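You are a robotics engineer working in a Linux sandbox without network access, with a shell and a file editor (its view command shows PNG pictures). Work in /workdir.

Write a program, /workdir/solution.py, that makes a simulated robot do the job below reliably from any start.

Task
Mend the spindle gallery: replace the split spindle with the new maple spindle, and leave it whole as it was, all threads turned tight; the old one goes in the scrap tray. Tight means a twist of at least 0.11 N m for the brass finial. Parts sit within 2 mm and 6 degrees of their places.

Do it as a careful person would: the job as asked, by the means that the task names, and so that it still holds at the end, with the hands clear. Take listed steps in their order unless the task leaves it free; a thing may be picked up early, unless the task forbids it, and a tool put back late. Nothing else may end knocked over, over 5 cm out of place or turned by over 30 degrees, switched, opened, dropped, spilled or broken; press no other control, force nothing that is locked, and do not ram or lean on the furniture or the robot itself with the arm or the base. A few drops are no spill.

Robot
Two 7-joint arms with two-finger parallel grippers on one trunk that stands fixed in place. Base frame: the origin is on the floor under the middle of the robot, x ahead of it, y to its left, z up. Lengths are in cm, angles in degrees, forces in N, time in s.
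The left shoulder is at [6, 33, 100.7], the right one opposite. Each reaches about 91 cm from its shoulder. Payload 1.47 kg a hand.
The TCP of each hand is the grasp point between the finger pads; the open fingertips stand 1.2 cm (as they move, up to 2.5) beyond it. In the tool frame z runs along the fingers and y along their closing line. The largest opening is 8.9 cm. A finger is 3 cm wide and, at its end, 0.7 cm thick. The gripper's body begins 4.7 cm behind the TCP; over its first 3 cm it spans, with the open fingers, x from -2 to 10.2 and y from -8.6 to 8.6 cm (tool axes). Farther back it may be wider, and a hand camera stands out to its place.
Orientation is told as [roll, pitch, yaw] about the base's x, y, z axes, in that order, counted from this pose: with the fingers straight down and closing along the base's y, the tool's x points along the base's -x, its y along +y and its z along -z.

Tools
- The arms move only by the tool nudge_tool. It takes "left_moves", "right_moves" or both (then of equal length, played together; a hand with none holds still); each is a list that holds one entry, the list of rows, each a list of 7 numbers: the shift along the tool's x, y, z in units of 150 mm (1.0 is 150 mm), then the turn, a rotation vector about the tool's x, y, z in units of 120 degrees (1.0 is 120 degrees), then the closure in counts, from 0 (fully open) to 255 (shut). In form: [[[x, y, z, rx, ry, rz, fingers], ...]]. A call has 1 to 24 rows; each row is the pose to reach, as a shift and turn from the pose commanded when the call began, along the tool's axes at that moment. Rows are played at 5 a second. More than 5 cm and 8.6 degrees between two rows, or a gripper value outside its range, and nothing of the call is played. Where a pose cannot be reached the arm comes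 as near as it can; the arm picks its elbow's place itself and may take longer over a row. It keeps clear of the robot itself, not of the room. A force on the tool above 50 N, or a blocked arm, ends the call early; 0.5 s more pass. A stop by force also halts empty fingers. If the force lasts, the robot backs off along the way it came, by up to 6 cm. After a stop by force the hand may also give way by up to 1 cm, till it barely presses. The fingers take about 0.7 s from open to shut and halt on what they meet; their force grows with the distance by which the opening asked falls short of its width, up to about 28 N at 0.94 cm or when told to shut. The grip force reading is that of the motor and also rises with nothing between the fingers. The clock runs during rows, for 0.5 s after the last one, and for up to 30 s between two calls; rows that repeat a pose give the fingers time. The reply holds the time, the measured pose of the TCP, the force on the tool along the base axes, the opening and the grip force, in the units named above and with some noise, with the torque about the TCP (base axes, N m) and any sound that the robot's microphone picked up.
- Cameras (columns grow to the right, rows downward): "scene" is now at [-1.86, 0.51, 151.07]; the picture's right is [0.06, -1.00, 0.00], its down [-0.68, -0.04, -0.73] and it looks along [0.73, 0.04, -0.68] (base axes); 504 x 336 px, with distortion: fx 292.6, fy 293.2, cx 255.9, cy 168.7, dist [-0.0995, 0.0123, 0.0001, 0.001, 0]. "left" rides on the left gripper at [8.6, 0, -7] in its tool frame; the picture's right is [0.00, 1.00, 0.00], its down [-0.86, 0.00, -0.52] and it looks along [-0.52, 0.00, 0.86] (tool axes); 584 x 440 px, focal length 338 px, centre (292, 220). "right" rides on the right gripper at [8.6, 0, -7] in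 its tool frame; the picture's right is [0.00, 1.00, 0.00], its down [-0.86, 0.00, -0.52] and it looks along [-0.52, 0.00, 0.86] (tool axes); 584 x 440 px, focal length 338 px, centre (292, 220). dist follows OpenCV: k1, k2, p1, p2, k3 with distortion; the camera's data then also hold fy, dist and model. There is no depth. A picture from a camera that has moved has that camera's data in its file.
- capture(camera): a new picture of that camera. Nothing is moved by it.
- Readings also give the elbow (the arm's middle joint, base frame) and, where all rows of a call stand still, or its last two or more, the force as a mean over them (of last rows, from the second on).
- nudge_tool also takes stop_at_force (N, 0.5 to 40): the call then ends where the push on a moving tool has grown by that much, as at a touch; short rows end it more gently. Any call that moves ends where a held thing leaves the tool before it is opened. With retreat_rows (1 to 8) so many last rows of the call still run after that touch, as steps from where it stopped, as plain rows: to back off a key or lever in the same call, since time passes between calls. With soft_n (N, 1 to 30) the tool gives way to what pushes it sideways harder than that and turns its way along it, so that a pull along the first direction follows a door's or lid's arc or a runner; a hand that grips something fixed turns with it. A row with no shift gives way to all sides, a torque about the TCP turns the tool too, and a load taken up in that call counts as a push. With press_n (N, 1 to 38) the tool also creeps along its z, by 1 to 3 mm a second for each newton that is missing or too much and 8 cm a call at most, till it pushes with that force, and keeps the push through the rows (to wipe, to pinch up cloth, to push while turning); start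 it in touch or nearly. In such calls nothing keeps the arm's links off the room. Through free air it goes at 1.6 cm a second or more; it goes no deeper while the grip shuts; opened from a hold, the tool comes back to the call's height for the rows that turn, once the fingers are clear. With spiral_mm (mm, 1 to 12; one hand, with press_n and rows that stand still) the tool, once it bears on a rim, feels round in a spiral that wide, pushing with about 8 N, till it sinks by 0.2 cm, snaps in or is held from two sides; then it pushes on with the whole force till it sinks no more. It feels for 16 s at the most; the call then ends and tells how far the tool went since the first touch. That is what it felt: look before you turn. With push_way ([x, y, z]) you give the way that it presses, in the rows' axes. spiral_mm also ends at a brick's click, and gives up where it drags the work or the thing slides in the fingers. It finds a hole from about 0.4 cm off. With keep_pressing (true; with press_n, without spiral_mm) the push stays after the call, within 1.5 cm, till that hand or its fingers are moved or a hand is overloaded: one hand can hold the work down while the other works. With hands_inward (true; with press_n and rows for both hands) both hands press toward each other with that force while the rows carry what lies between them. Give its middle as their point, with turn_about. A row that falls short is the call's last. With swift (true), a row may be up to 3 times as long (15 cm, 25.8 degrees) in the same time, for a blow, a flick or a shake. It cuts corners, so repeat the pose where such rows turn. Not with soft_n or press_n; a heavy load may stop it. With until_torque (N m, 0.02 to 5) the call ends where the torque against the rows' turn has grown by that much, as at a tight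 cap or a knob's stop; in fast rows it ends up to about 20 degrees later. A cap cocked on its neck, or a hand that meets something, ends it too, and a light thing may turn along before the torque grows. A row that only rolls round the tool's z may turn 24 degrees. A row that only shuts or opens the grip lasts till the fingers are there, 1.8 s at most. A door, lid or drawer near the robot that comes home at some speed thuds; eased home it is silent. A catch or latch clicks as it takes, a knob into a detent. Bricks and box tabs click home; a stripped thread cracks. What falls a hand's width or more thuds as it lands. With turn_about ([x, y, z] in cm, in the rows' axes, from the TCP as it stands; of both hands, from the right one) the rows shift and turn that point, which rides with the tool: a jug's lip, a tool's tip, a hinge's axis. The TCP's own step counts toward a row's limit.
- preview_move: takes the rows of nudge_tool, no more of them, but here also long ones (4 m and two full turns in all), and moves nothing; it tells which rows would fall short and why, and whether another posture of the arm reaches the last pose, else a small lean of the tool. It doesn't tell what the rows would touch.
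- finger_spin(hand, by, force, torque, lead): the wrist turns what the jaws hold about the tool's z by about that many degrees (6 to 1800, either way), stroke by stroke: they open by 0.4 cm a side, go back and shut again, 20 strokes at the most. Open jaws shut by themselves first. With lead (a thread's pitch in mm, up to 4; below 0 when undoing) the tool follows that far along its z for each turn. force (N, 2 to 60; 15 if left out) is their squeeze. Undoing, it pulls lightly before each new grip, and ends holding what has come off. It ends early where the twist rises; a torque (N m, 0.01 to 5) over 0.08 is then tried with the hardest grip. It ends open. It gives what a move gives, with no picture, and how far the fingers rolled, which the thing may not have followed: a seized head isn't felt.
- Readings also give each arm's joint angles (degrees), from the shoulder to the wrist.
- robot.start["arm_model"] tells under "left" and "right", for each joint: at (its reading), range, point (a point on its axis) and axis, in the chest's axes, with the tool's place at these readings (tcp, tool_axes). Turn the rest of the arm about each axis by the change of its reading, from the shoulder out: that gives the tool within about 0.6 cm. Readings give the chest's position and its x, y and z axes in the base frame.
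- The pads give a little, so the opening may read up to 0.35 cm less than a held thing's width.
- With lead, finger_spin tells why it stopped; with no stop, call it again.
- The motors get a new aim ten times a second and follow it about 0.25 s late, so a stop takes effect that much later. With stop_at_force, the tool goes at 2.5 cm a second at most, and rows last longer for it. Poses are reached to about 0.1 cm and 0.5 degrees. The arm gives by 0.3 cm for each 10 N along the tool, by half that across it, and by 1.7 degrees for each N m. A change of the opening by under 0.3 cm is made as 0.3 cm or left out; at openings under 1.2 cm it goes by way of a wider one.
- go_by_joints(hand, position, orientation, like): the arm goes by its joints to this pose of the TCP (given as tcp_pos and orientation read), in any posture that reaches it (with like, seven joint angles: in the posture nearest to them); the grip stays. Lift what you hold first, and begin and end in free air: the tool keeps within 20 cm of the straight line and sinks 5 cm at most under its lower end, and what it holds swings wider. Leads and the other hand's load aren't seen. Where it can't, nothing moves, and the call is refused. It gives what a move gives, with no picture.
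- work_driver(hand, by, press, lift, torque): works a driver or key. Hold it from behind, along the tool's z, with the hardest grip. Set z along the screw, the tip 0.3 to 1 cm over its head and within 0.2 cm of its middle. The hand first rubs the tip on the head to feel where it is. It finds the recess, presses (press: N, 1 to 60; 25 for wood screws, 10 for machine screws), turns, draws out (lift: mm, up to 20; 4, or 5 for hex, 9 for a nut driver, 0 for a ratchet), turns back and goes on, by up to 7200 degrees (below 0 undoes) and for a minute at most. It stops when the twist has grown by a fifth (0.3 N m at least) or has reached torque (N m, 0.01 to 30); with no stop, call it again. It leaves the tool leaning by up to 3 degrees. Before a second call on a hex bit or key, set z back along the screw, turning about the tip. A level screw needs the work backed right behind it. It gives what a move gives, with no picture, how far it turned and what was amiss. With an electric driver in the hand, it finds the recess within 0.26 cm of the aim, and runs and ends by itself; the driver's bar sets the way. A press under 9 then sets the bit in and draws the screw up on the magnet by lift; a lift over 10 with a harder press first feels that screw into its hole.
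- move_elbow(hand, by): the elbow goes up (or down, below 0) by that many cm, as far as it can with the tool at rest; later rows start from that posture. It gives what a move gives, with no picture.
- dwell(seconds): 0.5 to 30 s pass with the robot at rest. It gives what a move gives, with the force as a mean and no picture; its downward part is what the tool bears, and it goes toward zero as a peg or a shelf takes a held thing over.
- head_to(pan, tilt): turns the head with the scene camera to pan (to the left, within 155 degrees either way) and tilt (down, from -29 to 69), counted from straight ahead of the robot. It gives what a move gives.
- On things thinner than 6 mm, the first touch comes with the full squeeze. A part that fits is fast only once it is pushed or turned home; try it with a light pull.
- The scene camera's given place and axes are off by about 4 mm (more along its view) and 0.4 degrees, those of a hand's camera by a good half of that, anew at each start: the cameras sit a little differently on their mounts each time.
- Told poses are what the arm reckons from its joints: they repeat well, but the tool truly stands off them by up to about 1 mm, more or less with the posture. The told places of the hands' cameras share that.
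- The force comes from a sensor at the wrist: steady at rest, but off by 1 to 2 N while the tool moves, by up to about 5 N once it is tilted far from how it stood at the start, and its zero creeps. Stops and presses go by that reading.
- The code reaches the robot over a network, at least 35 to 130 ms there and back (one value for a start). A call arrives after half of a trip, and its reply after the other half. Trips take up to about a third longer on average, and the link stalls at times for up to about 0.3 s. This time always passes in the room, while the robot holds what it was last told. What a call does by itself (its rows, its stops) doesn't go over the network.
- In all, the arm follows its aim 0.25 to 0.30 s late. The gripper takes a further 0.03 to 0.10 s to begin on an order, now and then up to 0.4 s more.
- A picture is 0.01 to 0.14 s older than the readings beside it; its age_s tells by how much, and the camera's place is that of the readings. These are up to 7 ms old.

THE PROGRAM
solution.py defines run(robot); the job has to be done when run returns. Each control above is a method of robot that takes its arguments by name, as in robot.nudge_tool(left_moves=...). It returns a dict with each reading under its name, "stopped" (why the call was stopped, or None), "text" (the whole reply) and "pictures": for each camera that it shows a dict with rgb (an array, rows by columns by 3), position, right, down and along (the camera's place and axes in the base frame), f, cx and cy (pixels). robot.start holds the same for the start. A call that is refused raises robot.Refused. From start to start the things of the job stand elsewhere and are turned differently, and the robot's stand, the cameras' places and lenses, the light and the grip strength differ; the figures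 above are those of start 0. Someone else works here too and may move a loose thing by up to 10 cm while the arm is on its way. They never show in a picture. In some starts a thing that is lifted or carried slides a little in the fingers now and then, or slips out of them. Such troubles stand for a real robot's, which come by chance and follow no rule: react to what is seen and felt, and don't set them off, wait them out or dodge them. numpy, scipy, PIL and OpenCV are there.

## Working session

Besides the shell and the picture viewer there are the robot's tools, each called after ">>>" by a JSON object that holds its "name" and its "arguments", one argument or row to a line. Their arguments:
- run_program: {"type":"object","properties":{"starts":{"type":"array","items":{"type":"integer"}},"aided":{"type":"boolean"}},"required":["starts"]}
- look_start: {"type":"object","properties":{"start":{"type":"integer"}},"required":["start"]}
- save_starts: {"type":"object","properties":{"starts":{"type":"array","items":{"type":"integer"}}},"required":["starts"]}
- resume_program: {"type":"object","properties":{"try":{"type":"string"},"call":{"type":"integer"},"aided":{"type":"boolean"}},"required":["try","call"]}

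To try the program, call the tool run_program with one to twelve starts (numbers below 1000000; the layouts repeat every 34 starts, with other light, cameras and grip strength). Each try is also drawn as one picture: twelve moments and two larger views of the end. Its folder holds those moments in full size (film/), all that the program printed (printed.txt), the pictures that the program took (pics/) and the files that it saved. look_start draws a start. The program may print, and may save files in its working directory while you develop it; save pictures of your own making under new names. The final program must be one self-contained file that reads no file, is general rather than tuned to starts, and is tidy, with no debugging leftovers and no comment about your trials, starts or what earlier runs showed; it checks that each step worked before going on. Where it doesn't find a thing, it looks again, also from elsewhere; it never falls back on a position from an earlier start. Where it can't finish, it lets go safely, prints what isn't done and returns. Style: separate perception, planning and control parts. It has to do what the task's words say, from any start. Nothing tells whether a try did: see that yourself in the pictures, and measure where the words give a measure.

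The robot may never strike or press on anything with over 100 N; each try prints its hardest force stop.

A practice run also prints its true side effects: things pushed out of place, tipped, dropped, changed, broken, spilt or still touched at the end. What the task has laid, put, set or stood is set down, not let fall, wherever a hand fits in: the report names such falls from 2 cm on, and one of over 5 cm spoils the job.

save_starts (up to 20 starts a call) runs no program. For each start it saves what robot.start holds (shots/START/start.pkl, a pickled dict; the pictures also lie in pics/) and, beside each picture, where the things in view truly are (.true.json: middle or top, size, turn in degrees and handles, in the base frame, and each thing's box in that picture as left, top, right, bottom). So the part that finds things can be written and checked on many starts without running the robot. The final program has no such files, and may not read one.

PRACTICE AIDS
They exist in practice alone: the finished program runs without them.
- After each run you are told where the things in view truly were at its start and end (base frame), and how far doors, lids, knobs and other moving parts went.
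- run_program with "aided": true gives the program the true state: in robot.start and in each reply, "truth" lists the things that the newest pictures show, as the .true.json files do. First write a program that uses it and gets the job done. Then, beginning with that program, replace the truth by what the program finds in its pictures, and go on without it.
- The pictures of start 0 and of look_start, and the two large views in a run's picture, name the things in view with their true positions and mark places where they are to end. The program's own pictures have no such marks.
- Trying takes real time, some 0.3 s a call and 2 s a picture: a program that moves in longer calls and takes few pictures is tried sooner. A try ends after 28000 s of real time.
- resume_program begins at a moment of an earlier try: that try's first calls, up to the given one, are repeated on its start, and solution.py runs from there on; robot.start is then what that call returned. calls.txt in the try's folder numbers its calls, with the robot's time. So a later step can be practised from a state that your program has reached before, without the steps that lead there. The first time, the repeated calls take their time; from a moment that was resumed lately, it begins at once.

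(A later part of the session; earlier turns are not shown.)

>>> {"name": "run_program", "arguments": {
  "starts": [0,1,3,4,5,6,7,8,9,10,11,12],
  "aided": true
}}

```text
start 0: the program ran to its end; ended at 640 s after 462 calls; force stops 0; side effects: rail finial1 is still touched; picture: runs/022_start0/film.png
truly, at the start (base frame, cm): maple spindle middle [70.0, 19.5, 86.1], turned -90.0 degrees; new maple spindle middle [67.0, 34.5, 85.1], turned -90.0 degrees; maple spindle middle [70.0, 11.0, 86.1], turned -90.0 degrees; maple spindle middle [70.0, 6.7, 86.1], turned -90.0 degrees; maple spindle middle [70.0, 2.5, 86.1], turned -90.0 degrees; gallery rail middle [70.0, 11.0, 90.3], turned -90.0 degrees; brass finial middle [70.0, 23.8, 92.7], turned -90.0 degrees; brass finial middle [70.0, -1.8, 92.7], turned -90.0 degrees; split spindle middle [70.0, 15.2, 86.1], turned -90.0 degrees; scrap tray top [67.0, -13.5, 80.4], turned -90.0 degrees; gallery base middle [70.0, 11.0, 86.3], turned -90.0 degrees
truly, at the end (base frame, cm): maple spindle middle [69.9, 19.5, 86.1], turned -90.0 degrees; new maple spindle middle [69.9, 15.3, 86.1], turned -112.0 degrees; maple spindle middle [69.9, 11.0, 86.1], turned -90.0 degrees; maple spindle middle [69.9, 6.8, 86.1], turned -90.0 degrees; maple spindle middle [69.9, 2.6, 86.1], turned -90.0 degrees; gallery rail middle [70.0, 11.0, 90.3], turned -90.0 degrees; brass finial middle [70.0, 23.7, 93.6], turned -83.0 degrees; brass finial middle [58.0, -1.9, 81.7], turned -141.0 degrees; split spindle middle [67.7, -13.4, 81.1], turned -101.0 degrees; scrap tray top [67.0, -13.5, 80.4], turned -90.0 degrees; gallery base middle [69.9, 11.1, 86.2], turned -90.0 degrees; sanding block middle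 [83.5, 21.0, 81.5], turned -82.0 degrees; foam brush middle [93.0, 14.2, 80.7], turned 82.0 degrees; raw test board middle [83.5, 2.5, 80.7], turned -88.0 degrees; scrap tray middle [67.0, -13.5, 81.2], turned -90.0 degrees; dye pot middle [106.6, 38.0, 86.0], turned -90.0 degrees
ap tray [-2.09 -0.11  2.96] [-1.83 -0.09  2.82] tilt 0 t 482.0
  ## SLIDE 305 nudge_tool scrap tray [-1.83 -0.09  2.82] [-1.62 -0.08  2.68] tilt 0 t 483.6
  down False 0.049999999999968736
  ## MOVED 308 nudge_tool split spindle [ 67.8 -13.7  82.6] [ 67.7 -13.4  81.1] -101.0 90 t 486.6 [([65.4, -13.32, 83.85], [65.42, -13.23, 83.73], 3.0), ([41.93, -44.95, 110.05], [41.94, -44.95, 110.04], 4.32)]
   {'name': 'split spindle', 'centre': [67.7, -13.4, 81.1], 'size': [1.3, 1.3, 8.8], 'yaw': -101.0, 'tilt': 90, 'foot_top_z': [80.2, 81.9]}
  spare [0. 0. 0.] 0
  lift True
   spare lifted new maple spindle t 516.3 in hand [-0.1   0.    2.67] yaw -90.0 tilt 0 w 1.32 28.2
   spare carried new maple spindle t 519.9 in hand [-0.09 -0.04  2.55] yaw -112.0 tilt 0 w 1.32 27.9
  ## SLIDE 340 nudge_tool gallery base [-4.28  0.02  4.62] [-4.24 -0.04  3.84] tilt 0 t 522.5
   spare over socket new maple spindle t 522.5 in hand [-0.04  0.05  2.54] yaw -112.0 tilt 0 w 1.32 27.9
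  ## SLIDE 344 nudge_tool gallery base [-4.24 -0.04  3.84] [-4.24 -0.03  3.62] tilt 0 t 525.4
  ## SLIDE 347 nudge_tool gallery base [-4.24 -0.03  3.62] [-4.23 -0.03  3.33] tilt 0 t 527.9
  ## SLIDE 349 nudge_tool gallery base [-4.23 -0.03  3.33] [-4.25 -0.05  3.07] tilt 0 t 529.5
  ## SLIDE 353 nudge_tool gallery base [-4.25 -0.05  3.07] [-4.27 -0.05  2.74] tilt 0 t 532.9
  ## SLIDE 355 nudge_tool gallery base [-4.27 -0.05  2.74] [-4.3  -0.05  2.52] tilt 0 t 534.5
  seated -0.19999999999990337 [-0.39  0.02  2.41]
   spare seated new maple spindle t 538.2 in hand [-0.06 -0.05  2.53] yaw -112.0 tilt 0 w 1.32 27.8
   {'name': 'new maple spindle', 'centre': [69.9, 15.3, 86.1], 'size': [1.3, 1.3, 8.8], 'yaw': -112.0, 'tilt': 0, 'foot_top_z': [81.7, 90.5]}
  rail [-12.    5.   80.7] -90.0 0
   rail picked gallery rail t 562.2 in hand [-3.13  0.01  1.17] yaw -90.0 tilt 0 w 2.59 27.5
   rail over studs gallery rail t 567.2 in hand [-3.14  0.02  1.21] yaw -90.0 tilt 0 w 2.59 28.5
  seated -0.1999999999998323 [-0.18 -0.04  3.74] [0.02 0.   0.03]
   rail seated gallery rail t 594.7 in hand [-3.19 -0.02  1.17] yaw -90.0 tilt 0 w 2.59 27.8
  finial at [0. 0. 0.] 0
   finial picked brass finial t 617.3 in hand [-0.04  0.05  1.01] yaw -105.0 tilt 0 w 2.19 27.9
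   finial over stud brass finial t 628.6 in hand [0.01 0.03 1.22] yaw -83.0 tilt 0 w 2.19 27.8
  on stud 0.800000000000054 [ 0.01 -0.2   2.64]
   finial on stud brass finial t 639.3 in hand [-0.01  0.03  1.2 ] yaw -83.0 tilt 0 w 2.19 27.8
TROUBLE finial not in

start 1: the program ran to its end; ended at 443 s after 321 calls; force stops 0; side effects: rail spindle2 is still touched; picture: runs/022_start1/film.png
truly, at the start (base frame, cm): maple spindle middle [65.0, 4.5, 86.1], turned -90.0 degrees; new maple spindle middle [62.0, 19.5, 85.1], turned -90.0 degrees; maple spindle middle [65.0, -4.0, 86.1], turned -90.0 degrees; maple spindle middle [65.0, -8.2, 86.1], turned -90.0 degrees; maple spindle middle [65.0, -12.5, 86.1], turned -90.0 degrees; gallery rail middle [65.0, -4.0, 90.3], turned -90.0 degrees; brass finial middle [65.0, 8.8, 92.7], turned -90.0 degrees; brass finial middle [65.0, -16.8, 92.7], turned -90.0 degrees; split spindle middle [65.0, 0.3, 86.1], turned -90.0 degrees; scrap tray top [62.0, -28.5, 80.4], turned -90.0 degrees
truly, at the end (base frame, cm): maple spindle middle [64.9, 4.5, 86.1], turned -89.0 degrees; new maple spindle middle [64.9, 0.3, 86.6], turned -91.0 degrees; maple spindle middle [64.9, -4.0, 86.1], turned -90.0 degrees; maple spindle middle [64.9, -8.2, 86.1], turned -90.0 degrees; maple spindle middle [64.9, -12.5, 86.1], turned -90.0 degrees; gallery rail middle [52.9, 1.0, 80.7], turned -90.0 degrees; brass finial middle [52.9, 19.9, 81.7], turned 136.0 degrees; brass finial middle [53.0, -17.0, 81.7], turned 45.0 degrees; split spindle middle [62.8, -27.7, 81.0], turned -98.0 degrees; scrap tray top [62.0, -28.5, 80.4], turned -90.0 degrees; gallery base middle [64.9, -4.0, 86.2], turned -90.0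 degrees; sanding block middle [78.5, 6.0, 81.5], turned -82.0 degrees; raw test board middle [78.5, -12.5, 80.7], turned -88.0 degrees; foam brush middle [88.0, -0.8, 80.7], turned 82.0 degrees; scrap tray middle [62.0, -28.5, 81.2], turned -90.0 degrees; honey dye bottle middle [80.5, -30.5, 89.9], turned -110.0 degrees
0.09  1.07] yaw -90.0 tilt 0 w 2.61 28.2
   rail over park gallery rail t 334.8 in hand [-3.36  0.07  1.14] yaw -90.0 tilt 0 w 2.61 27.2
  down False -0.0999999999999659
  ## SLIDE 246 nudge_tool gallery base [-4.21 -0.01  2.48] [-4.2  -0.03  2.86] tilt 0 t 366.6
  ## SLIDE 247 nudge_tool gallery base [-4.2  -0.03  2.86] [-4.21 -0.03  3.09] tilt 0 t 367.5
  ## SLIDE 249 nudge_tool gallery base [-4.21 -0.03  3.09] [-4.19 -0.03  3.41] tilt 0 t 369.3
  lift True
  ## SLIDE 251 nudge_tool gallery base [-4.19 -0.03  3.41] [-4.24  0.01  4.67] tilt 0 t 371.1
   split lifted split spindle t 371.1 in hand [ 0.05 -0.07  2.65] yaw -90.0 tilt 0 w 1.33 28.1
   split out split spindle t 372.9 in hand [ 0.07 -0.07  2.66] yaw -90.0 tilt 0 w 1.33 28.3
   split carried split spindle t 378.5 in hand [ 0.05 -0.03  2.64] yaw 171.0 tilt 40 w 1.33 28.5
   split over tray split spindle t 380.9 in hand [0.05 0.02 2.57] yaw 170.0 tilt 62 w 1.33 28.0
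  tray [0.  0.  0.8]
  ## SLIDE 261 nudge_tool scrap tray [-4.98 -0.05  4.46] [-2.17 -0.09  3.01] tilt 0 t 383.4
  ## SLIDE 264 nudge_tool scrap tray [-2.17 -0.09  3.01] [-1.86 -0.03  2.83] tilt 0 t 386.4
  ## SLIDE 266 nudge_tool scrap tray [-1.86 -0.03  2.83] [-1.59 -0.03  2.67] tilt 0 t 388.2
  down False -0.10000000000003695
  ## MOVED 270 nudge_tool split spindle [ 62.8 -28.7  82.6] [ 62.8 -27.8  81. ] -99.0 90 t 392.2 [([60.43, -28.3, 83.76], [60.4, -28.27, 83.58], 3.0), ([41.91, -44.94, 109.98], [41.91, -44.94, 109.98], 4.29)]
   {'name': 'split spindle', 'centre': [62.8, -27.7, 81.0], 'size': [1.3, 1.3, 8.8], 'yaw': -98.0, 'tilt': 90, 'foot_top_z': [80.2, 81.8]}
  spare [0. 0. 0.] 0
  lift True
   spare lifted new maple spindle t 422.9 in hand [ 0.   -0.08  2.55] yaw -90.0 tilt 0 w 1.33 28.0
   spare carried new maple spindle t 426.5 in hand [ 0.01 -0.07  2.56] yaw -90.0 tilt 0 w 1.33 27.7
  ## SLIDE 302 nudge_tool gallery base [-4.32 -0.15  4.64] [-4.34 -0.15  3.89] tilt 0 t 429.2
  ## SLIDE 304 nudge_tool gallery base [-4.34 -0.15  3.89] [-4.33  0.03  3.73] tilt 0 t 431.0
   spare over socket new maple spindle t 431.0 in hand [ 0.06 -0.09  2.62] yaw -91.0 tilt 0 w 1.33 27.9
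  ## SLIDE 309 nudge_tool gallery base [-4.33  0.03  3.73] [-4.32  0.02  3.47] tilt 0 t 434.9
  ## SLIDE 312 nudge_tool gallery base [-4.32  0.02  3.47] [-4.32  0.05  3.16] tilt 0 t 437.7
  seated 0.40000000000006253 [ 2.31 -1.32  2.18]
   spare seated new maple spindle t 442.6 in hand [ 0.03 -0.05  2.6 ] yaw -91.0 tilt 0 w 1.33 28.4
TROUBLE spindle not in

start 3: the program ran to its end; ended at 526 s after 435 calls; force stops 0; side effects: rail finial1 is still touched; picture: runs/022_start3/film.png
truly, at the start (base frame, cm): maple spindle middle [65.0, 9.5, 86.1], turned -90.0 degrees; new maple spindle middle [62.0, 24.5, 85.1], turned -90.0 degrees; maple spindle middle [65.0, 1.0, 86.1], turned -90.0 degrees; maple spindle middle [65.0, -3.3, 86.1], turned -90.0 degrees; maple spindle middle [65.0, -7.5, 86.1], turned -90.0 degrees; gallery rail middle [65.0, 1.0, 90.3], turned -90.0 degrees; brass finial middle [65.0, 13.8, 92.7], turned -90.0 degrees; brass finial middle [65.0, -11.8, 92.7], turned -90.0 degrees; split spindle middle [65.0, 5.2, 86.1], turned -90.0 degrees; scrap tray top [62.0, -23.5, 80.4], turned -90.0 degrees; scrap tray middle [62.0, -23.5, 81.2], turned -90.0 degrees; gallery base middle [65.0, 1.0, 86.3], turned -90.0 degrees
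truly, at the end (base frame, cm): maple spindle middle [64.9, 9.6, 86.1], turned -90.0 degrees; new maple spindle middle [65.0, 5.4, 86.1], turned -90.0 degrees; maple spindle middle [64.9, 1.1, 86.1], turned -90.0 degrees; maple spindle middle [64.9, -3.1, 86.1], turned -90.0 degrees; maple spindle middle [65.0, -7.4, 86.1], turned -90.0 degrees; gallery rail middle [65.0, 1.1, 90.3], turned -90.0 degrees; brass finial middle [65.1, 13.9, 93.6], turned 148.0 degrees; brass finial middle [53.0, -12.0, 81.7], turned 43.0 degrees; split spindle middle [62.2, -24.4, 81.0], turned 81.0 degrees; scrap tray top [62.0, -23.5, 80.4], turned -90.0 degrees; gallery base middle [64.9, 1.1, 86.2], turned -90.0 degrees; sanding block middle [78.5, 11.0, 81.5], turned -82.0 degrees; foam brush middle [88.0, 4.2, 80.7], turned 82.0 degrees; raw test board middle [78.5, -7.5, 80.7], turned -88.0 degrees; scrap tray middle [62.0, -23.5, 81.2], turned -90.0 degrees; dye pot middle [101.6, 28.0, 86.0], turned -90.0 degrees
 False 0.049999999999968736
  ## MOVED 271 nudge_tool split spindle [ 62.6 -23.6  82.6] [ 62.2 -24.4  81. ] 81.0 90 t 368.9 [([60.37, -23.28, 84.05], [60.39, -23.26, 83.81], 3.0), ([41.91, -44.9, 110.03], [41.92, -44.9, 110.02], 4.32)]
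   {'name': 'split spindle', 'centre': [62.2, -24.4, 81.0], 'size': [1.3, 1.3, 8.8], 'yaw': 81.0, 'tilt': 90, 'foot_top_z': [80.2, 81.8]}
  spare [0. 0. 0.] 0
  lift True
   spare lifted new maple spindle t 399.8 in hand [0.01 0.07 2.53] yaw -90.0 tilt 0 w 1.32 27.8
   spare carried new maple spindle t 403.1 in hand [0.06 0.1  2.57] yaw -90.0 tilt 0 w 1.32 28.1
  ## SLIDE 304 nudge_tool gallery base [-4.3  -0.07  4.66] [-4.31 -0.1   3.82] tilt 0 t 405.5
   spare over socket new maple spindle t 408.7 in hand [0.04 0.02 2.63] yaw -90.0 tilt 0 w 1.32 27.4
  ## SLIDE 311 nudge_tool gallery base [-4.31 -0.1   3.82] [-4.36  0.06  3.64] tilt 0 t 410.6
  ## SLIDE 314 nudge_tool gallery base [-4.36  0.06  3.64] [-4.35  0.04  3.32] tilt 0 t 413.0
  ## SLIDE 317 nudge_tool gallery base [-4.35  0.04  3.32] [-4.34  0.01  3.05] tilt 0 t 415.4
  ## SLIDE 320 nudge_tool gallery base [-4.34  0.01  3.05] [-4.27  0.03  2.75] tilt 0 t 417.9
  ## SLIDE 324 nudge_tool gallery base [-4.27  0.03  2.75] [-4.26  0.04  2.42] tilt 0 t 421.1
  seated -0.09999999999990905 [-0.1  -1.17  1.94]
   spare seated new maple spindle t 422.9 in hand [0.05 0.01 2.56] yaw -90.0 tilt 0 w 1.32 28.3
   {'name': 'new maple spindle', 'centre': [65.0, 5.4, 86.1], 'size': [1.3, 1.3, 8.8], 'yaw': -90.0, 'tilt': 0, 'foot_top_z': [81.7, 90.5]}
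  rail [-12.    5.   80.7] -90.0 0
   rail picked gallery rail t 450.9 in hand [-3.32 -0.05  1.11] yaw -90.0 tilt 0 w 2.6 28.3
   rail over studs gallery rail t 455.7 in hand [-3.37 -0.08  1.02] yaw -90.0 tilt 0 w 2.6 28.3
  seated -0.2999999999998266 [-0.84  0.25  3.95] [-0.01  0.13 -0.06]
   rail seated gallery rail t 482.5 in hand [-3.28 -0.09  1.11] yaw -90.0 tilt 0 w 2.6 28.0
  finial at [0.  0.1 0. ] 0
   finial picked brass finial t 504.0 in hand [ 0.04 -0.    1.16] yaw 136.0 tilt 0 w 2.2 27.7
  ## SLIDE 413 nudge_tool brass finial0 [0.05 0.05 1.17] [-0.06 -0.18  1.19] tilt 0 t 510.8
  ## SLIDE 416 nudge_tool brass finial0 [-0.06 -0.18  1.19] [0.03 0.1  1.21] tilt 0 t 514.4
   finial over stud brass finial t 516.0 in hand [0.07 0.03 1.25] yaw 148.0 tilt 0 w 2.2 28.4
  on stud 0.800000000000054 [ 0.52 -0.03  3.33]
   finial on stud brass finial t 526.1 in hand [-0.    0.03  1.27] yaw 148.0 tilt 0 w 2.2 27.3
TROUBLE finial not in

start 4: the program ran to its end; ended at 693 s after 575 calls; force stops 0; side effects: rail finial2 is still touched; picture: runs/022_start4/film.png
truly, at the start (base frame, cm): maple spindle middle [65.0, 19.5, 86.1], turned -90.0 degrees; new maple spindle middle [62.0, 34.5, 85.1], turned -90.0 degrees; maple spindle middle [65.0, 11.0, 86.1], turned -90.0 degrees; maple spindle middle [65.0, 6.8, 86.1], turned -90.0 degrees; maple spindle middle [65.0, 2.5, 86.1], turned -90.0 degrees; gallery rail middle [65.0, 11.0, 90.3], turned -90.0 degrees; brass finial middle [65.0, 23.8, 92.7], turned -90.0 degrees; brass finial middle [65.0, -1.8, 92.7], turned -90.0 degrees; split spindle middle [65.0, 15.3, 86.1], turned -90.0 degrees; scrap tray top [62.0, -13.5, 80.4], turned -90.0 degrees; gallery base middle [65.0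, 11.0, 86.3], turned -90.0 degrees
truly, at the end (base frame, cm): maple spindle middle [65.0, 19.6, 86.1], turned -90.0 degrees; new maple spindle middle [65.0, 15.3, 86.1], turned -90.0 degrees; maple spindle middle [64.9, 11.1, 86.1], turned -90.0 degrees; maple spindle middle [64.9, 6.8, 86.1], turned -90.0 degrees; maple spindle middle [64.9, 2.6, 86.1], turned -90.0 degrees; gallery rail middle [64.9, 11.0, 90.3], turned -90.0 degrees; brass finial middle [65.0, 23.9, 92.7], turned -112.0 degrees; brass finial middle [64.8, -1.7, 93.6], turned -88.0 degrees; split spindle middle [62.7, -13.4, 81.1], turned -101.0 degrees; scrap tray top [62.0, -13.5, 80.4], turned -90.0 degrees; gallery base middle [65.0, 11.1, 86.3], turned -90.0 degrees; scrap tray middle [62.0, -13.5, 81.2], turned -90.0 degrees; raw test board middle [78.5, 2.5, 80.7], turned -88.0 degrees; lid middle [80.5, -15.5, 99.3], turned -110.0 degrees; honey dye bottle middle [80.5, -15.5, 89.9], turned -110.0 degrees; sanding block middle [78.5, 21.0, 81.5], turned -82.0 degrees
3 28.0
   {'name': 'new maple spindle', 'centre': [65.0, 15.3, 86.1], 'size': [1.3, 1.3, 8.8], 'yaw': -90.0, 'tilt': 0, 'foot_top_z': [81.7, 90.5]}
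  rail [-12.    5.   80.7] -90.0 0
   rail picked gallery rail t 423.4 in hand [-3.16  0.02  1.13] yaw -90.0 tilt 0 w 2.6 28.3
   rail over studs gallery rail t 427.9 in hand [-3.24 -0.05  1.1 ] yaw -90.0 tilt 0 w 2.6 28.0
  seated -0.1999999999998323 [-0.26 -0.15  3.26] [-0.12 -0.14  0.08]
   rail seated gallery rail t 453.2 in hand [-3.23  0.01  1.14] yaw -90.0 tilt 0 w 2.6 27.9
  finial at [0. 0. 0.] 0
   finial picked brass finial t 475.5 in hand [0.03 0.02 1.16] yaw -105.0 tilt 0 w 2.21 27.7
   finial over stud brass finial t 488.5 in hand [0.01 0.05 1.23] yaw -84.0 tilt 0 w 2.21 27.3
  on stud 0.500000000000071 [-0.1   0.16  3.54]
   finial on stud brass finial t 500.6 in hand [ 0.04 -0.    1.27] yaw -84.0 tilt 0 w 2.21 28.7
  on 720 True 2.21 [-1.2   1.26  3.34] [ 0.02 -0.01 -0.01] [0.01 0.12 0.03]
  on 1440 True 2.21 [-0.4   0.06  0.94] [-0.12 -0.02  0.02] [0.   0.08 0.03]
  on 2160 True 2.21 [-0.5  -0.64  0.84] [ 0.03 -0.04  0.06] [-0.01  0.07 -0.05]
  on 2400 False 2.21 [-0.2  -0.04  1.14] [ 0.   -0.02 -0.03] [0. 0. 0.]
stopped in row 2 (left hand): the torque grew by the amount asked; the commanded pose is now the measured one 114.56340743499129
   tight 111 0.03 [-0.22  0.04  0.81]
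   tight 107 0.03 [-0.45 -0.03  0.9 ]
   tight 103 0.043 [-0.35  0.24  0.95]
   tight 99 0.103 [0.05 0.06 0.84]
   tight 95 0.093 [-0.08  0.97  0.91]
   tight 91 0.123 [0.34 0.14 0.79]
   tight 87 0.137 [0.15 0.88 0.95]
   tight 83 0.033 [ 0.15 -0.24  0.91]
   tight 79 0.113 [-0.09 -0.09  0.76]
   tight 75 0.097 [0.04 0.28 0.94]
   tight 71 0.053 [0.03 0.46 0.93]
   tight 67 0.03 [0.11 0.52 0.97]
   tight 63 0.053 [ 0.17 -0.05  0.6 ]
   tight 59 0.123 [0.84 1.11 0.77]
   tight 55 0.15 [ 0.21 -0.02  0.84]
   {'name': 'brass finial', 'centre': [65.0, 23.9, 92.7], 'size': [2.3, 2.3, 3.5], 'yaw': -112.0, 'tilt': 0, 'foot_top_z': [91.0, 94.5]}
  off by [-0.01  0.18  0.26] then [0.05 0.03 0.04] [26.  45.   4.  48.8 -2.7 86.1  1.1] 63.26988393615107
  finial at [-0.1  0.1  0. ] 0
   finial picked brass finial t 670.7 in hand [-0.05  0.08  1.09] yaw 35.0 tilt 0 w 2.29 27.8
   finial over stud brass finial t 682.8 in hand [ 0.19 -0.01  1.15] yaw -88.0 tilt 0 w 2.29 27.6
  on stud 0.800000000000054 [ 1.55 -0.6   2.19]
   finial on stud brass finial t 692.8 in hand [0.18 0.03 1.13] yaw -88.0 tilt 0 w 2.29 27.9
TROUBLE finial not in

start 5: the program ran to its end; ended at 601 s after 427 calls; force stops 0; side effects: rail top is still touched; picture: runs/022_start5/film.png
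truly, at the start (base frame, cm): maple spindle middle [70.0, 24.5, 86.1], turned -90.0 degrees; new maple spindle middle [67.0, 39.5, 85.1], turned -90.0 degrees; maple spindle middle [70.0, 16.0, 86.1], turned -90.0 degrees; maple spindle middle [70.0, 11.8, 86.1], turned -90.0 degrees; maple spindle middle [70.0, 7.5, 86.1], turned -90.0 degrees; gallery rail middle [70.0, 16.0, 90.3], turned -90.0 degrees; brass finial middle [70.0, 28.8, 92.7], turned -90.0 degrees; brass finial middle [70.0, 3.2, 92.7], turned -90.0 degrees; split spindle middle [70.0, 20.3, 86.1], turned -90.0 degrees; scrap tray top [67.0, -8.5, 80.4], turned -90.0 degrees
truly, at the end (base frame, cm): maple spindle middle [69.9, 24.4, 86.1], turned -89.0 degrees; new maple spindle middle [70.0, 20.2, 86.1], turned -89.0 degrees; maple spindle middle [70.0, 15.9, 86.1], turned -90.0 degrees; maple spindle middle [70.0, 11.7, 86.1], turned -90.0 degrees; maple spindle middle [70.1, 7.4, 86.1], turned -90.0 degrees; gallery rail middle [70.1, 15.9, 91.5], turned -90.0 degrees; brass finial middle [58.0, 39.9, 81.7], turned -106.0 degrees; brass finial middle [58.0, 2.7, 81.7], turned 80.0 degrees; split spindle middle [67.6, -8.4, 81.1], turned -101.0 degrees; scrap tray top [67.0, -8.5, 80.4], turned -90.0 degrees; gallery base middle [70.0, 15.9, 86.2], turned -90.0 degrees; raw test board middle [83.5, 7.5, 80.7], turned -88.0 degrees; sanding block middle [83.5, 26.0, 81.5], turned -82.0 degrees; scrap tray middle [67.0, -8.5, 81.2], turned -90.0 degrees; foam brush middle [93.0, 19.2, 80.7], turned 82.0 degrees; honey dye bottle middle [85.5, -10.5, 89.9], turned -110.0 degrees
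 in hand [0.03 0.05 2.58] yaw 171.0 tilt 40 w 1.32 27.5
   split over tray split spindle t 478.8 in hand [0.03 0.08 2.55] yaw 171.0 tilt 62 w 1.32 28.3
  tray [0.  0.  0.8]
  ## SLIDE 305 nudge_tool scrap tray [-4.98 -0.08  4.65] [-2.13 -0.06  3.17] tilt 0 t 481.2
  ## SLIDE 308 nudge_tool scrap tray [-2.13 -0.06  3.17] [-1.83 -0.08  3.  ] tilt 0 t 484.0
  ## SLIDE 310 nudge_tool scrap tray [-1.83 -0.08  3.  ] [-1.55 -0.06  2.88] tilt 0 t 485.7
  down False -0.10000000000003695
  ## MOVED 314 nudge_tool split spindle [67.5 -8.7 82.7] [67.6 -8.4 81.1] -101.0 90 t 489.6 [([65.27, -8.26, 83.78], [65.26, -8.24, 83.64], 3.0), ([42.0, -45.0, 109.98], [42.0, -45.0, 109.98], 8.88)]
   {'name': 'split spindle', 'centre': [67.6, -8.4, 81.1], 'size': [1.3, 1.3, 8.8], 'yaw': -101.0, 'tilt': 90, 'foot_top_z': [80.2, 82.0]}
  spare [0. 0. 0.] 0
  lift True
   spare lifted new maple spindle t 523.1 in hand [0.05 0.06 2.57] yaw -90.0 tilt 0 w 1.32 28.0
   spare carried new maple spindle t 526.6 in hand [0.01 0.06 2.53] yaw -90.0 tilt 0 w 1.32 28.2
  ## SLIDE 349 nudge_tool gallery base [-4.31 -0.06  4.53] [-4.31 -0.08  3.79] tilt 0 t 529.2
   spare over socket new maple spindle t 530.1 in hand [0.09 0.02 2.56] yaw -90.0 tilt 0 w 1.32 27.5
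  ## SLIDE 354 nudge_tool gallery base [-4.31 -0.08  3.79] [-4.31  0.04  3.55] tilt 0 t 533.0
  ## SLIDE 356 nudge_tool gallery base [-4.31  0.04  3.55] [-4.32  0.04  3.31] tilt 0 t 534.7
  ## SLIDE 359 nudge_tool gallery base [-4.32  0.04  3.31] [-4.31  0.02  3.02] tilt 0 t 537.2
  ## SLIDE 362 nudge_tool gallery base [-4.31  0.02  3.02] [-4.27  0.02  2.75] tilt 0 t 540.0
  ## SLIDE 364 nudge_tool gallery base [-4.27  0.02  2.75] [-4.25  0.03  2.51] tilt 0 t 541.7
  seated -0.09999999999990905 [-0.17 -0.03  2.96]
   spare seated new maple spindle t 545.4 in hand [0.03 0.04 2.53] yaw -89.0 tilt 0 w 1.32 27.3
   {'name': 'new maple spindle', 'centre': [70.0, 20.2, 86.1], 'size': [1.3, 1.3, 8.8], 'yaw': -89.0, 'tilt': 0, 'foot_top_z': [81.7, 90.5]}
  rail [-11.9   4.9  80.7] -90.0 0
   rail picked gallery rail t 574.1 in hand [-3.18 -0.07  1.07] yaw -90.0 tilt 0 w 2.59 28.2
   rail over studs gallery rail t 580.0 in hand [-3.24 -0.04  1.08] yaw -90.0 tilt 0 w 2.59 27.9
  ## SLIDE 420 nudge_tool gallery rail [-3.15  0.01  1.1 ] [-3.09 -0.02  0.85] tilt 4 t 597.8
  seated 0.8000000000001108 [ 0.16 -0.78  2.71] [ 0.1  -0.12  0.03]
   rail seated gallery rail t 600.8 in hand [-3.13 -0.03  0.85] yaw -90.0 tilt 5 w 2.59 28.0
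TROUBLE rail not on

start 6: the program ran to its end; ended at 411 s after 297 calls; force stops 0; side effects: rail spindle2 is still touched; picture: runs/022_start6/film.png
truly, at the start (base frame, cm): maple spindle middle [60.0, 14.5, 86.1], turned -90.0 degrees; new maple spindle middle [57.0, 29.5, 85.1], turned -90.0 degrees; maple spindle middle [60.0, 6.0, 86.1], turned -90.0 degrees; maple spindle middle [60.0, 1.8, 86.1], turned -90.0 degrees; maple spindle middle [60.0, -2.5, 86.1], turned -90.0 degrees; gallery rail middle [60.0, 6.0, 90.3], turned -90.0 degrees; brass finial middle [60.0, 18.8, 92.7], turned -90.0 degrees; brass finial middle [60.0, -6.8, 92.7], turned -90.0 degrees; split spindle middle [60.0, 10.3, 86.1], turned -90.0 degrees; scrap tray top [57.0, -18.5, 80.4], turned -90.0 degrees; scrap tray middle [57.0, -18.5, 81.2], turned -90.0 degrees; gallery base middle [60.0, 6.0, 86.3], turned -90.0 degrees; end rail middle [55.5, 88.5, 87.4], turned 90.0 degrees; end rail middle [61.3, 88.5, 87.4], turned -90.0 degrees; honey dye bottle middle [75.5, -20.5, 89.9], turned -110.0 degrees
truly, at the end (base frame, cm): maple spindle middle [60.0, 14.6, 86.1], turned -90.0 degrees; new maple spindle middle [60.0, 10.3, 86.1], turned -105.0 degrees; maple spindle middle [60.0, 6.1, 86.1], turned -90.0 degrees; maple spindle middle [60.0, 1.8, 86.1], turned -90.0 degrees; maple spindle middle [60.1, -2.4, 86.1], turned -90.0 degrees; gallery rail middle [48.0, 11.0, 80.7], turned -90.0 degrees; brass finial middle [48.0, -6.9, 81.7], turned 41.0 degrees; split spindle middle [57.4, -18.2, 81.1], turned -100.0 degrees; scrap tray top [57.0, -18.5, 80.4], turned -90.0 degrees; gallery base middle [60.0, 6.1, 86.2], turned -90.0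 degrees; sanding block middle [73.5, 16.0, 81.5], turned -82.0 degrees; raw test board middle [73.5, -2.5, 80.7], turned -88.0 degrees; foam brush middle [83.0, 9.2, 80.7], turned 82.0 degrees; scrap tray middle [57.0, -18.5, 81.2], turned -90.0 degrees; honey dye bottle middle [75.5, -20.5, 89.9], turned -110.0 degrees; lid middle [75.5, -20.5, 99.3], turned -110.0 degrees
 over park brass finial t 270.3 in hand [ 0.05 -0.03  1.22] yaw -105.0 tilt 0 w 2.21 28.1
  down False -0.0999999999999659
  parked [48.  30.  81.7]
  grip [-0.36  0.2   0.16] [ 0.14 -0.09  0.06]
  lift True [ 0.14  0.   -0.84]
   rail lifted gallery rail t 308.6 in hand [-3.24  0.    1.22] yaw -90.0 tilt 0 w 2.6 27.3
   rail over park gallery rail t 312.7 in hand [-3.18  0.01  1.17] yaw -90.0 tilt 0 w 2.6 27.9
  down False -0.0999999999999659
  ## SLIDE 231 nudge_tool gallery base [-4.22  0.    2.41] [-4.21 -0.01  2.85] tilt 0 t 343.3
  ## SLIDE 233 nudge_tool gallery base [-4.21 -0.01  2.85] [-4.2   0.01  3.23] tilt 0 t 345.1
  ## SLIDE 235 nudge_tool gallery base [-4.2   0.01  3.23] [-4.17 -0.01  3.6 ] tilt 0 t 346.8
  lift True
  ## SLIDE 236 nudge_tool gallery base [-4.17 -0.01  3.6 ] [-4.17  0.    4.59] tilt 0 t 347.7
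   split lifted split spindle t 347.7 in hand [0.03 0.   2.59] yaw -90.0 tilt 0 w 1.32 27.9
   split out split spindle t 349.5 in hand [-0.03  0.02  2.68] yaw -90.0 tilt 0 w 1.32 27.1
   split carried split spindle t 355.0 in hand [ 0.02 -0.07  2.7 ] yaw 170.0 tilt 40 w 1.32 27.6
   split over tray split spindle t 357.5 in hand [0.01 0.01 2.64] yaw 171.0 tilt 62 w 1.32 27.5
  tray [0.  0.  0.8]
  ## SLIDE 246 nudge_tool scrap tray [-4.92 -0.02  4.47] [-2.09  0.07  2.98] tilt 0 t 359.8
  ## SLIDE 250 nudge_tool scrap tray [-2.09  0.07  2.98] [-1.69  0.06  2.76] tilt 0 t 363.6
  down False 0.049999999999968736
  ## MOVED 254 nudge_tool split spindle [ 57.7 -18.5  82.6] [ 57.4 -18.2  81.1] -100.0 90 t 367.5 [([55.38, -18.13, 83.84], [55.37, -18.14, 83.72], 3.0), ([42.02, -45.01, 109.98], [42.03, -45.01, 109.98], 4.31)]
   {'name': 'split spindle', 'centre': [57.4, -18.2, 81.1], 'size': [1.3, 1.3, 8.8], 'yaw': -100.0, 'tilt': 90, 'foot_top_z': [80.2, 81.9]}
  spare [0. 0. 0.] 0
  lift True
   spare lifted new maple spindle t 396.6 in hand [ 0.04 -0.03  2.68] yaw -90.0 tilt 0 w 1.32 27.8
   spare carried new maple spindle t 400.3 in hand [-0.02  0.04  2.6 ] yaw -90.0 tilt 0 w 1.32 28.1
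  ## SLIDE 284 nudge_tool new maple spindle [-0.04 -0.02  2.62] [0.02 0.01 3.76] tilt 0 t 402.1
  ## SLIDE 285 nudge_tool gallery base [-4.18  0.    4.45] [-4.3  -0.01  3.66] tilt 0 t 403.0
   spare over socket new maple spindle t 403.8 in hand [-0.    0.01  3.82] yaw -105.0 tilt 0 w 1.2 28.5
  seated 1.0000000000000284 [-0.07 -0.65  2.41]
   spare seated new maple spindle t 409.9 in hand [ 0.01 -0.03  3.75] yaw -105.0 tilt 0 w 1.2 27.7
TROUBLE spindle not in

start 7: the program ran to its end; ended at 442 s after 350 calls; force stops 0; side effects: none; picture: runs/022_start7/film.png
truly, at the start (base frame, cm): maple spindle middle [60.0, 9.5, 86.1], turned -90.0 degrees; new maple spindle middle [57.0, 24.5, 85.1], turned -90.0 degrees; maple spindle middle [60.0, 1.0, 86.1], turned -90.0 degrees; maple spindle middle [60.0, -3.2, 86.1], turned -90.0 degrees; maple spindle middle [60.0, -7.5, 86.1], turned -90.0 degrees; gallery rail middle [60.0, 1.0, 90.3], turned -90.0 degrees; brass finial middle [60.0, 13.8, 92.7], turned -90.0 degrees; brass finial middle [60.0, -11.8, 92.7], turned -90.0 degrees; split spindle middle [60.0, 5.3, 86.1], turned -90.0 degrees; scrap tray top [57.0, -23.5, 80.4], turned -90.0 degrees; gallery base middle [60.0, 1.0, 86.3], turned -90.0 degrees; scrap tray middle [57.0, -23.5, 81.2], turned -90.0 degrees; lid middle [75.5, -25.5, 99.3], turned -110.0 degrees
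truly, at the end (base frame, cm): new maple spindle middle [60.0, 5.3, 86.1], turned -90.0 degrees; maple spindle middle [60.0, 1.1, 86.1], turned -90.0 degrees; maple spindle middle [60.0, -3.2, 86.1], turned -90.0 degrees; maple spindle middle [60.1, -7.4, 86.1], turned -90.0 degrees; gallery rail middle [47.9, 5.8, 80.7], turned -90.0 degrees; brass finial middle [48.0, 25.0, 81.7], turned 137.0 degrees; brass finial middle [48.0, -11.9, 81.7], turned 43.0 degrees; split spindle middle [57.6, -22.8, 81.0], turned -102.0 degrees; scrap tray top [57.0, -23.5, 80.4], turned -90.0 degrees; gallery base middle [60.0, 1.0, 86.3], turned -90.0 degrees; sanding block middle [73.5, 11.0, 81.5], turned -82.0 degrees; raw test board middle [73.5, -7.5, 80.7], turned -88.0 degrees; scrap tray middle [57.0, -23.5, 81.2], turned -90.0 degrees; foam brush middle [83.0, 4.2, 80.7], turned 82.0 degrees; lid middle [75.5, -25.5, 99.3], turned -110.0 degrees; honey dye bottle middle [75.5, -25.5, 89.9], turned -110.0 degrees
p_z': [80.1, 82.0]}
  spare [0. 0. 0.] 0
  lift True
   spare lifted new maple spindle t 394.4 in hand [-0.04 -0.03  2.57] yaw -90.0 tilt 0 w 1.33 28.7
   spare carried new maple spindle t 397.9 in hand [-0.02 -0.01  2.6 ] yaw -90.0 tilt 0 w 1.33 28.2
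  ## SLIDE 303 nudge_tool gallery base [-4.31  0.14  4.6 ] [-4.33  0.11  3.86] tilt 0 t 400.3
   spare over socket new maple spindle t 401.9 in hand [-0.07  0.01  2.57] yaw -90.0 tilt 0 w 1.33 27.3
  ## SLIDE 308 nudge_tool gallery base [-4.33  0.11  3.86] [-4.26 -0.03  3.69] tilt 0 t 403.9
  ## SLIDE 310 nudge_tool gallery base [-4.26 -0.03  3.69] [-4.27 -0.03  3.44] tilt 0 t 405.5
  ## SLIDE 313 nudge_tool gallery base [-4.27 -0.03  3.44] [-4.29  0.    3.14] tilt 0 t 407.9
  ## SLIDE 316 nudge_tool gallery base [-4.29  0.    3.14] [-4.29 -0.03  2.85] tilt 0 t 410.3
  ## SLIDE 319 nudge_tool gallery base [-4.29 -0.03  2.85] [-4.29 -0.02  2.53] tilt 0 t 412.7
  seated -0.09999999999990905 [ 0.1  -0.47  2.57]
   spare seated new maple spindle t 416.2 in hand [-0.01 -0.01  2.58] yaw -90.0 tilt 0 w 1.33 28.2
   {'name': 'new maple spindle', 'centre': [60.0, 5.3, 86.1], 'size': [1.3, 1.3, 8.8], 'yaw': -90.0, 'tilt': 0, 'foot_top_z': [81.7, 90.5]}
  rail [-12.1   5.   80.7] -90.0 0
   rail picked gallery rail t 440.8 in hand [-3.95 -0.    3.02] yaw -90.0 tilt 0 w 2.61 0.0
  ## TEXT 347 stopped in row 1 (left hand): the held thing left the tool; the commanded pose is now the measured one
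  ## STOP 347 stopped in row 1 (left hand): the held thing left the tool; the commanded pose is now the measured one
time_s: 441.4
left_tcp_pos: [47.92, 3.58, 85.35]
left_orientation: [-0.3, 25.0, 90.1]
left_ft_force: [-1.8, -0.5, -1.2]
left_wrist_torque: [-0.01, -0.26, 0.13]
left_width: 0.0
left_gripper_force: 22.7
left_joint angles: [-100.3, -18.6, 126.8, 125.5, 56.9, 44.9, -102.8]
left_elbow: [12.29, 21.6, 127.51]
right_tcp_pos: [42.01, -45.02, 110.04]
right_orientation: [0.0, 0.1, 162.2]
right_ft_force: [0.4, 0.0, 0.6]
right_wrist_torque: [0.0, 0.06, -0.01]
right_width: 4.32
right_gripper_force: 0.1
right_joint angles: [12.5, -21.1, -24.7, 113.9, -8.7, 85.5, 7.8]
right_elbow: [0.5, -36.49, 129.7]
left joints allow a turn about the tool's z of: [70.0, -280.0]
chest position: [-0.01, -0.0, 100.72]
chest axes: [[1.0, 0.0, 0.0], [0.0, 1.0, 0.0], [0.0, 0.0, 1.0]]
head pan, tilt: [-2.4, 46.5]
stopped in row 1 (left hand): the held thing left the tool; the commanded pose is now the measured one
TROUBLE move failed [47.9   3.56 95.88]

start 8: the program ran to its end; ended at 304 s after 213 calls; force stops 0; side effects: none; picture: runs/022_start8/film.png
truly, at the start (base frame, cm): maple spindle middle [65.0, 14.5, 86.1], turned -90.0 degrees; new maple spindle middle [62.0, 29.5, 85.1], turned -90.0 degrees; maple spindle middle [65.0, 6.0, 86.1], turned -90.0 degrees; maple spindle middle [65.0, 1.7, 86.1], turned -90.0 degrees; maple spindle middle [65.0, -2.5, 86.1], turned -90.0 degrees; gallery rail middle [65.0, 6.0, 90.3], turned -90.0 degrees; brass finial middle [65.0, 18.8, 92.7], turned -90.0 degrees; brass finial middle [65.0, -6.8, 92.7], turned -90.0 degrees; split spindle middle [65.0, 10.2, 86.1], turned -90.0 degrees; scrap tray top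 [62.0, -18.5, 80.4], turned -90.0 degrees; scrap tray middle [62.0, -18.5, 81.2], turned -90.0 degrees
truly, at the end (base frame, cm): maple spindle middle [64.9, 14.4, 86.1], turned -90.0 degrees; new maple spindle middle [62.0, 29.5, 85.1], turned -90.0 degrees; maple spindle middle [64.9, 5.9, 86.1], turned -90.0 degrees; maple spindle middle [64.9, 1.6, 86.1], turned -90.0 degrees; maple spindle middle [64.9, -2.6, 86.1], turned -90.0 degrees; gallery rail middle [54.6, 7.0, 80.7], turned -86.0 degrees; brass finial middle [53.0, 30.0, 81.7], turned -105.0 degrees; brass finial middle [52.9, -7.1, 81.7], turned 44.0 degrees; split spindle middle [64.9, 10.1, 86.1], turned -90.0 degrees; scrap tray top [62.0, -18.5, 80.4], turned -90.0 degrees; gallery base middle [64.9, 5.9, 86.3], turned -90.0 degrees; sanding block middle [78.5, 16.0, 81.5], turned -82.0 degrees; raw test board middle [78.5, -2.5, 80.7], turned -88.0 degrees; scrap tray middle [62.0, -18.5, 81.2], turned -90.0 degrees; foam brush middle [88.0, 9.2, 80.7], turned 82.0 degrees; lid middle [80.5, -20.5, 99.3], turned -110.0 degrees
n False -0.1999999999999602
  parked [53.  -7.1 81.7]
finial [65.  18.8 92.7] left 166.46754336856503 0 240
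  off 720 True 2.2 [ 0.5   2.28 -0.82] [ 0.02 -0.02  0.02] [-0.01  0.03 -0.06]
  off 1440 True 2.2 [-0.1   2.68  0.08] [ 0.03 -0.04 -0.01] [-0.02  0.12 -0.05]
  off 2160 True 2.2 [0.2  1.88 0.08] [ 0.05 -0.01  0.  ] [0.01 0.03 0.05]
  ## SLIDE 153 nudge_tool brass finial0 [0.04 0.08 1.11] [-0.06 -0.13  1.07] tilt 0 t 248.3
   finial free brass finial t 253.1 in hand [ 0.   -0.1   1.05] yaw -88.0 tilt 0 w 2.2 27.9
  ## SLIDE 161 nudge_tool brass finial0 [-0.06 -0.13  1.07] [-0.08  0.08  1.14] tilt 0 t 255.0
   finial lifted brass finial t 256.0 in hand [-0.08  0.03  1.12] yaw 152.0 tilt 0 w 2.2 27.9
  ## SLIDE 164 nudge_tool brass finial0 [-0.08  0.08  1.14] [-0.09 -0.08  1.37] tilt 0 t 259.9
   finial over park brass finial t 265.1 in hand [-0.03 -0.06  1.41] yaw -105.0 tilt 0 w 2.2 28.3
  down False 0.10000000000002274
  parked [53.  30.  81.7]
  grip [1.39 0.09 0.21] [ 0.02 -0.05  0.03]
  lift True [-0.31  0.09 -0.99]
   rail lifted gallery rail t 302.3 in hand [-3.15  0.07  1.15] yaw -90.0 tilt 1 w 2.6 27.5
  ## TEXT 210 stopped in row 6 (left hand): the held thing left the tool; the commanded pose is now the measured one
  ## STOP 210 stopped in row 6 (left hand): the held thing left the tool; the commanded pose is now the measured one
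  ## MOVED 210 nudge_tool gallery rail [64.8  5.9 93.5] [54.6  7.  80.7] -86.0 180 t 304.1 [([64.85, 3.54, 95.88], [55.32, 7.7, 95.73], 0.0), ([41.84, -44.89, 110.08], [41.85, -44.89, 110.09], 4.28)]
time_s: 304.1
left_tcp_pos: [55.32, 7.7, 95.73]
left_orientation: [-0.3, 25.1, 89.7]
left_ft_force: [-0.2, 0.5, -0.5]
left_wrist_torque: [-0.07, -0.01, 0.02]
left_width: 0.0
left_gripper_force: 20.5
left_joint angles: [-34.3, 18.7, 59.0, 110.9, 9.4, 49.7, -73.9]
left_elbow: [18.41, 35.98, 127.59]
right_tcp_pos: [41.85, -44.89, 110.09]
right_orientation: [-0.1, 0.0, 161.4]
right_ft_force: [0.4, -0.4, -0.2]
right_wrist_torque: [0.08, 0.05, 0.0]
right_width: 4.28
right_gripper_force: 0.0
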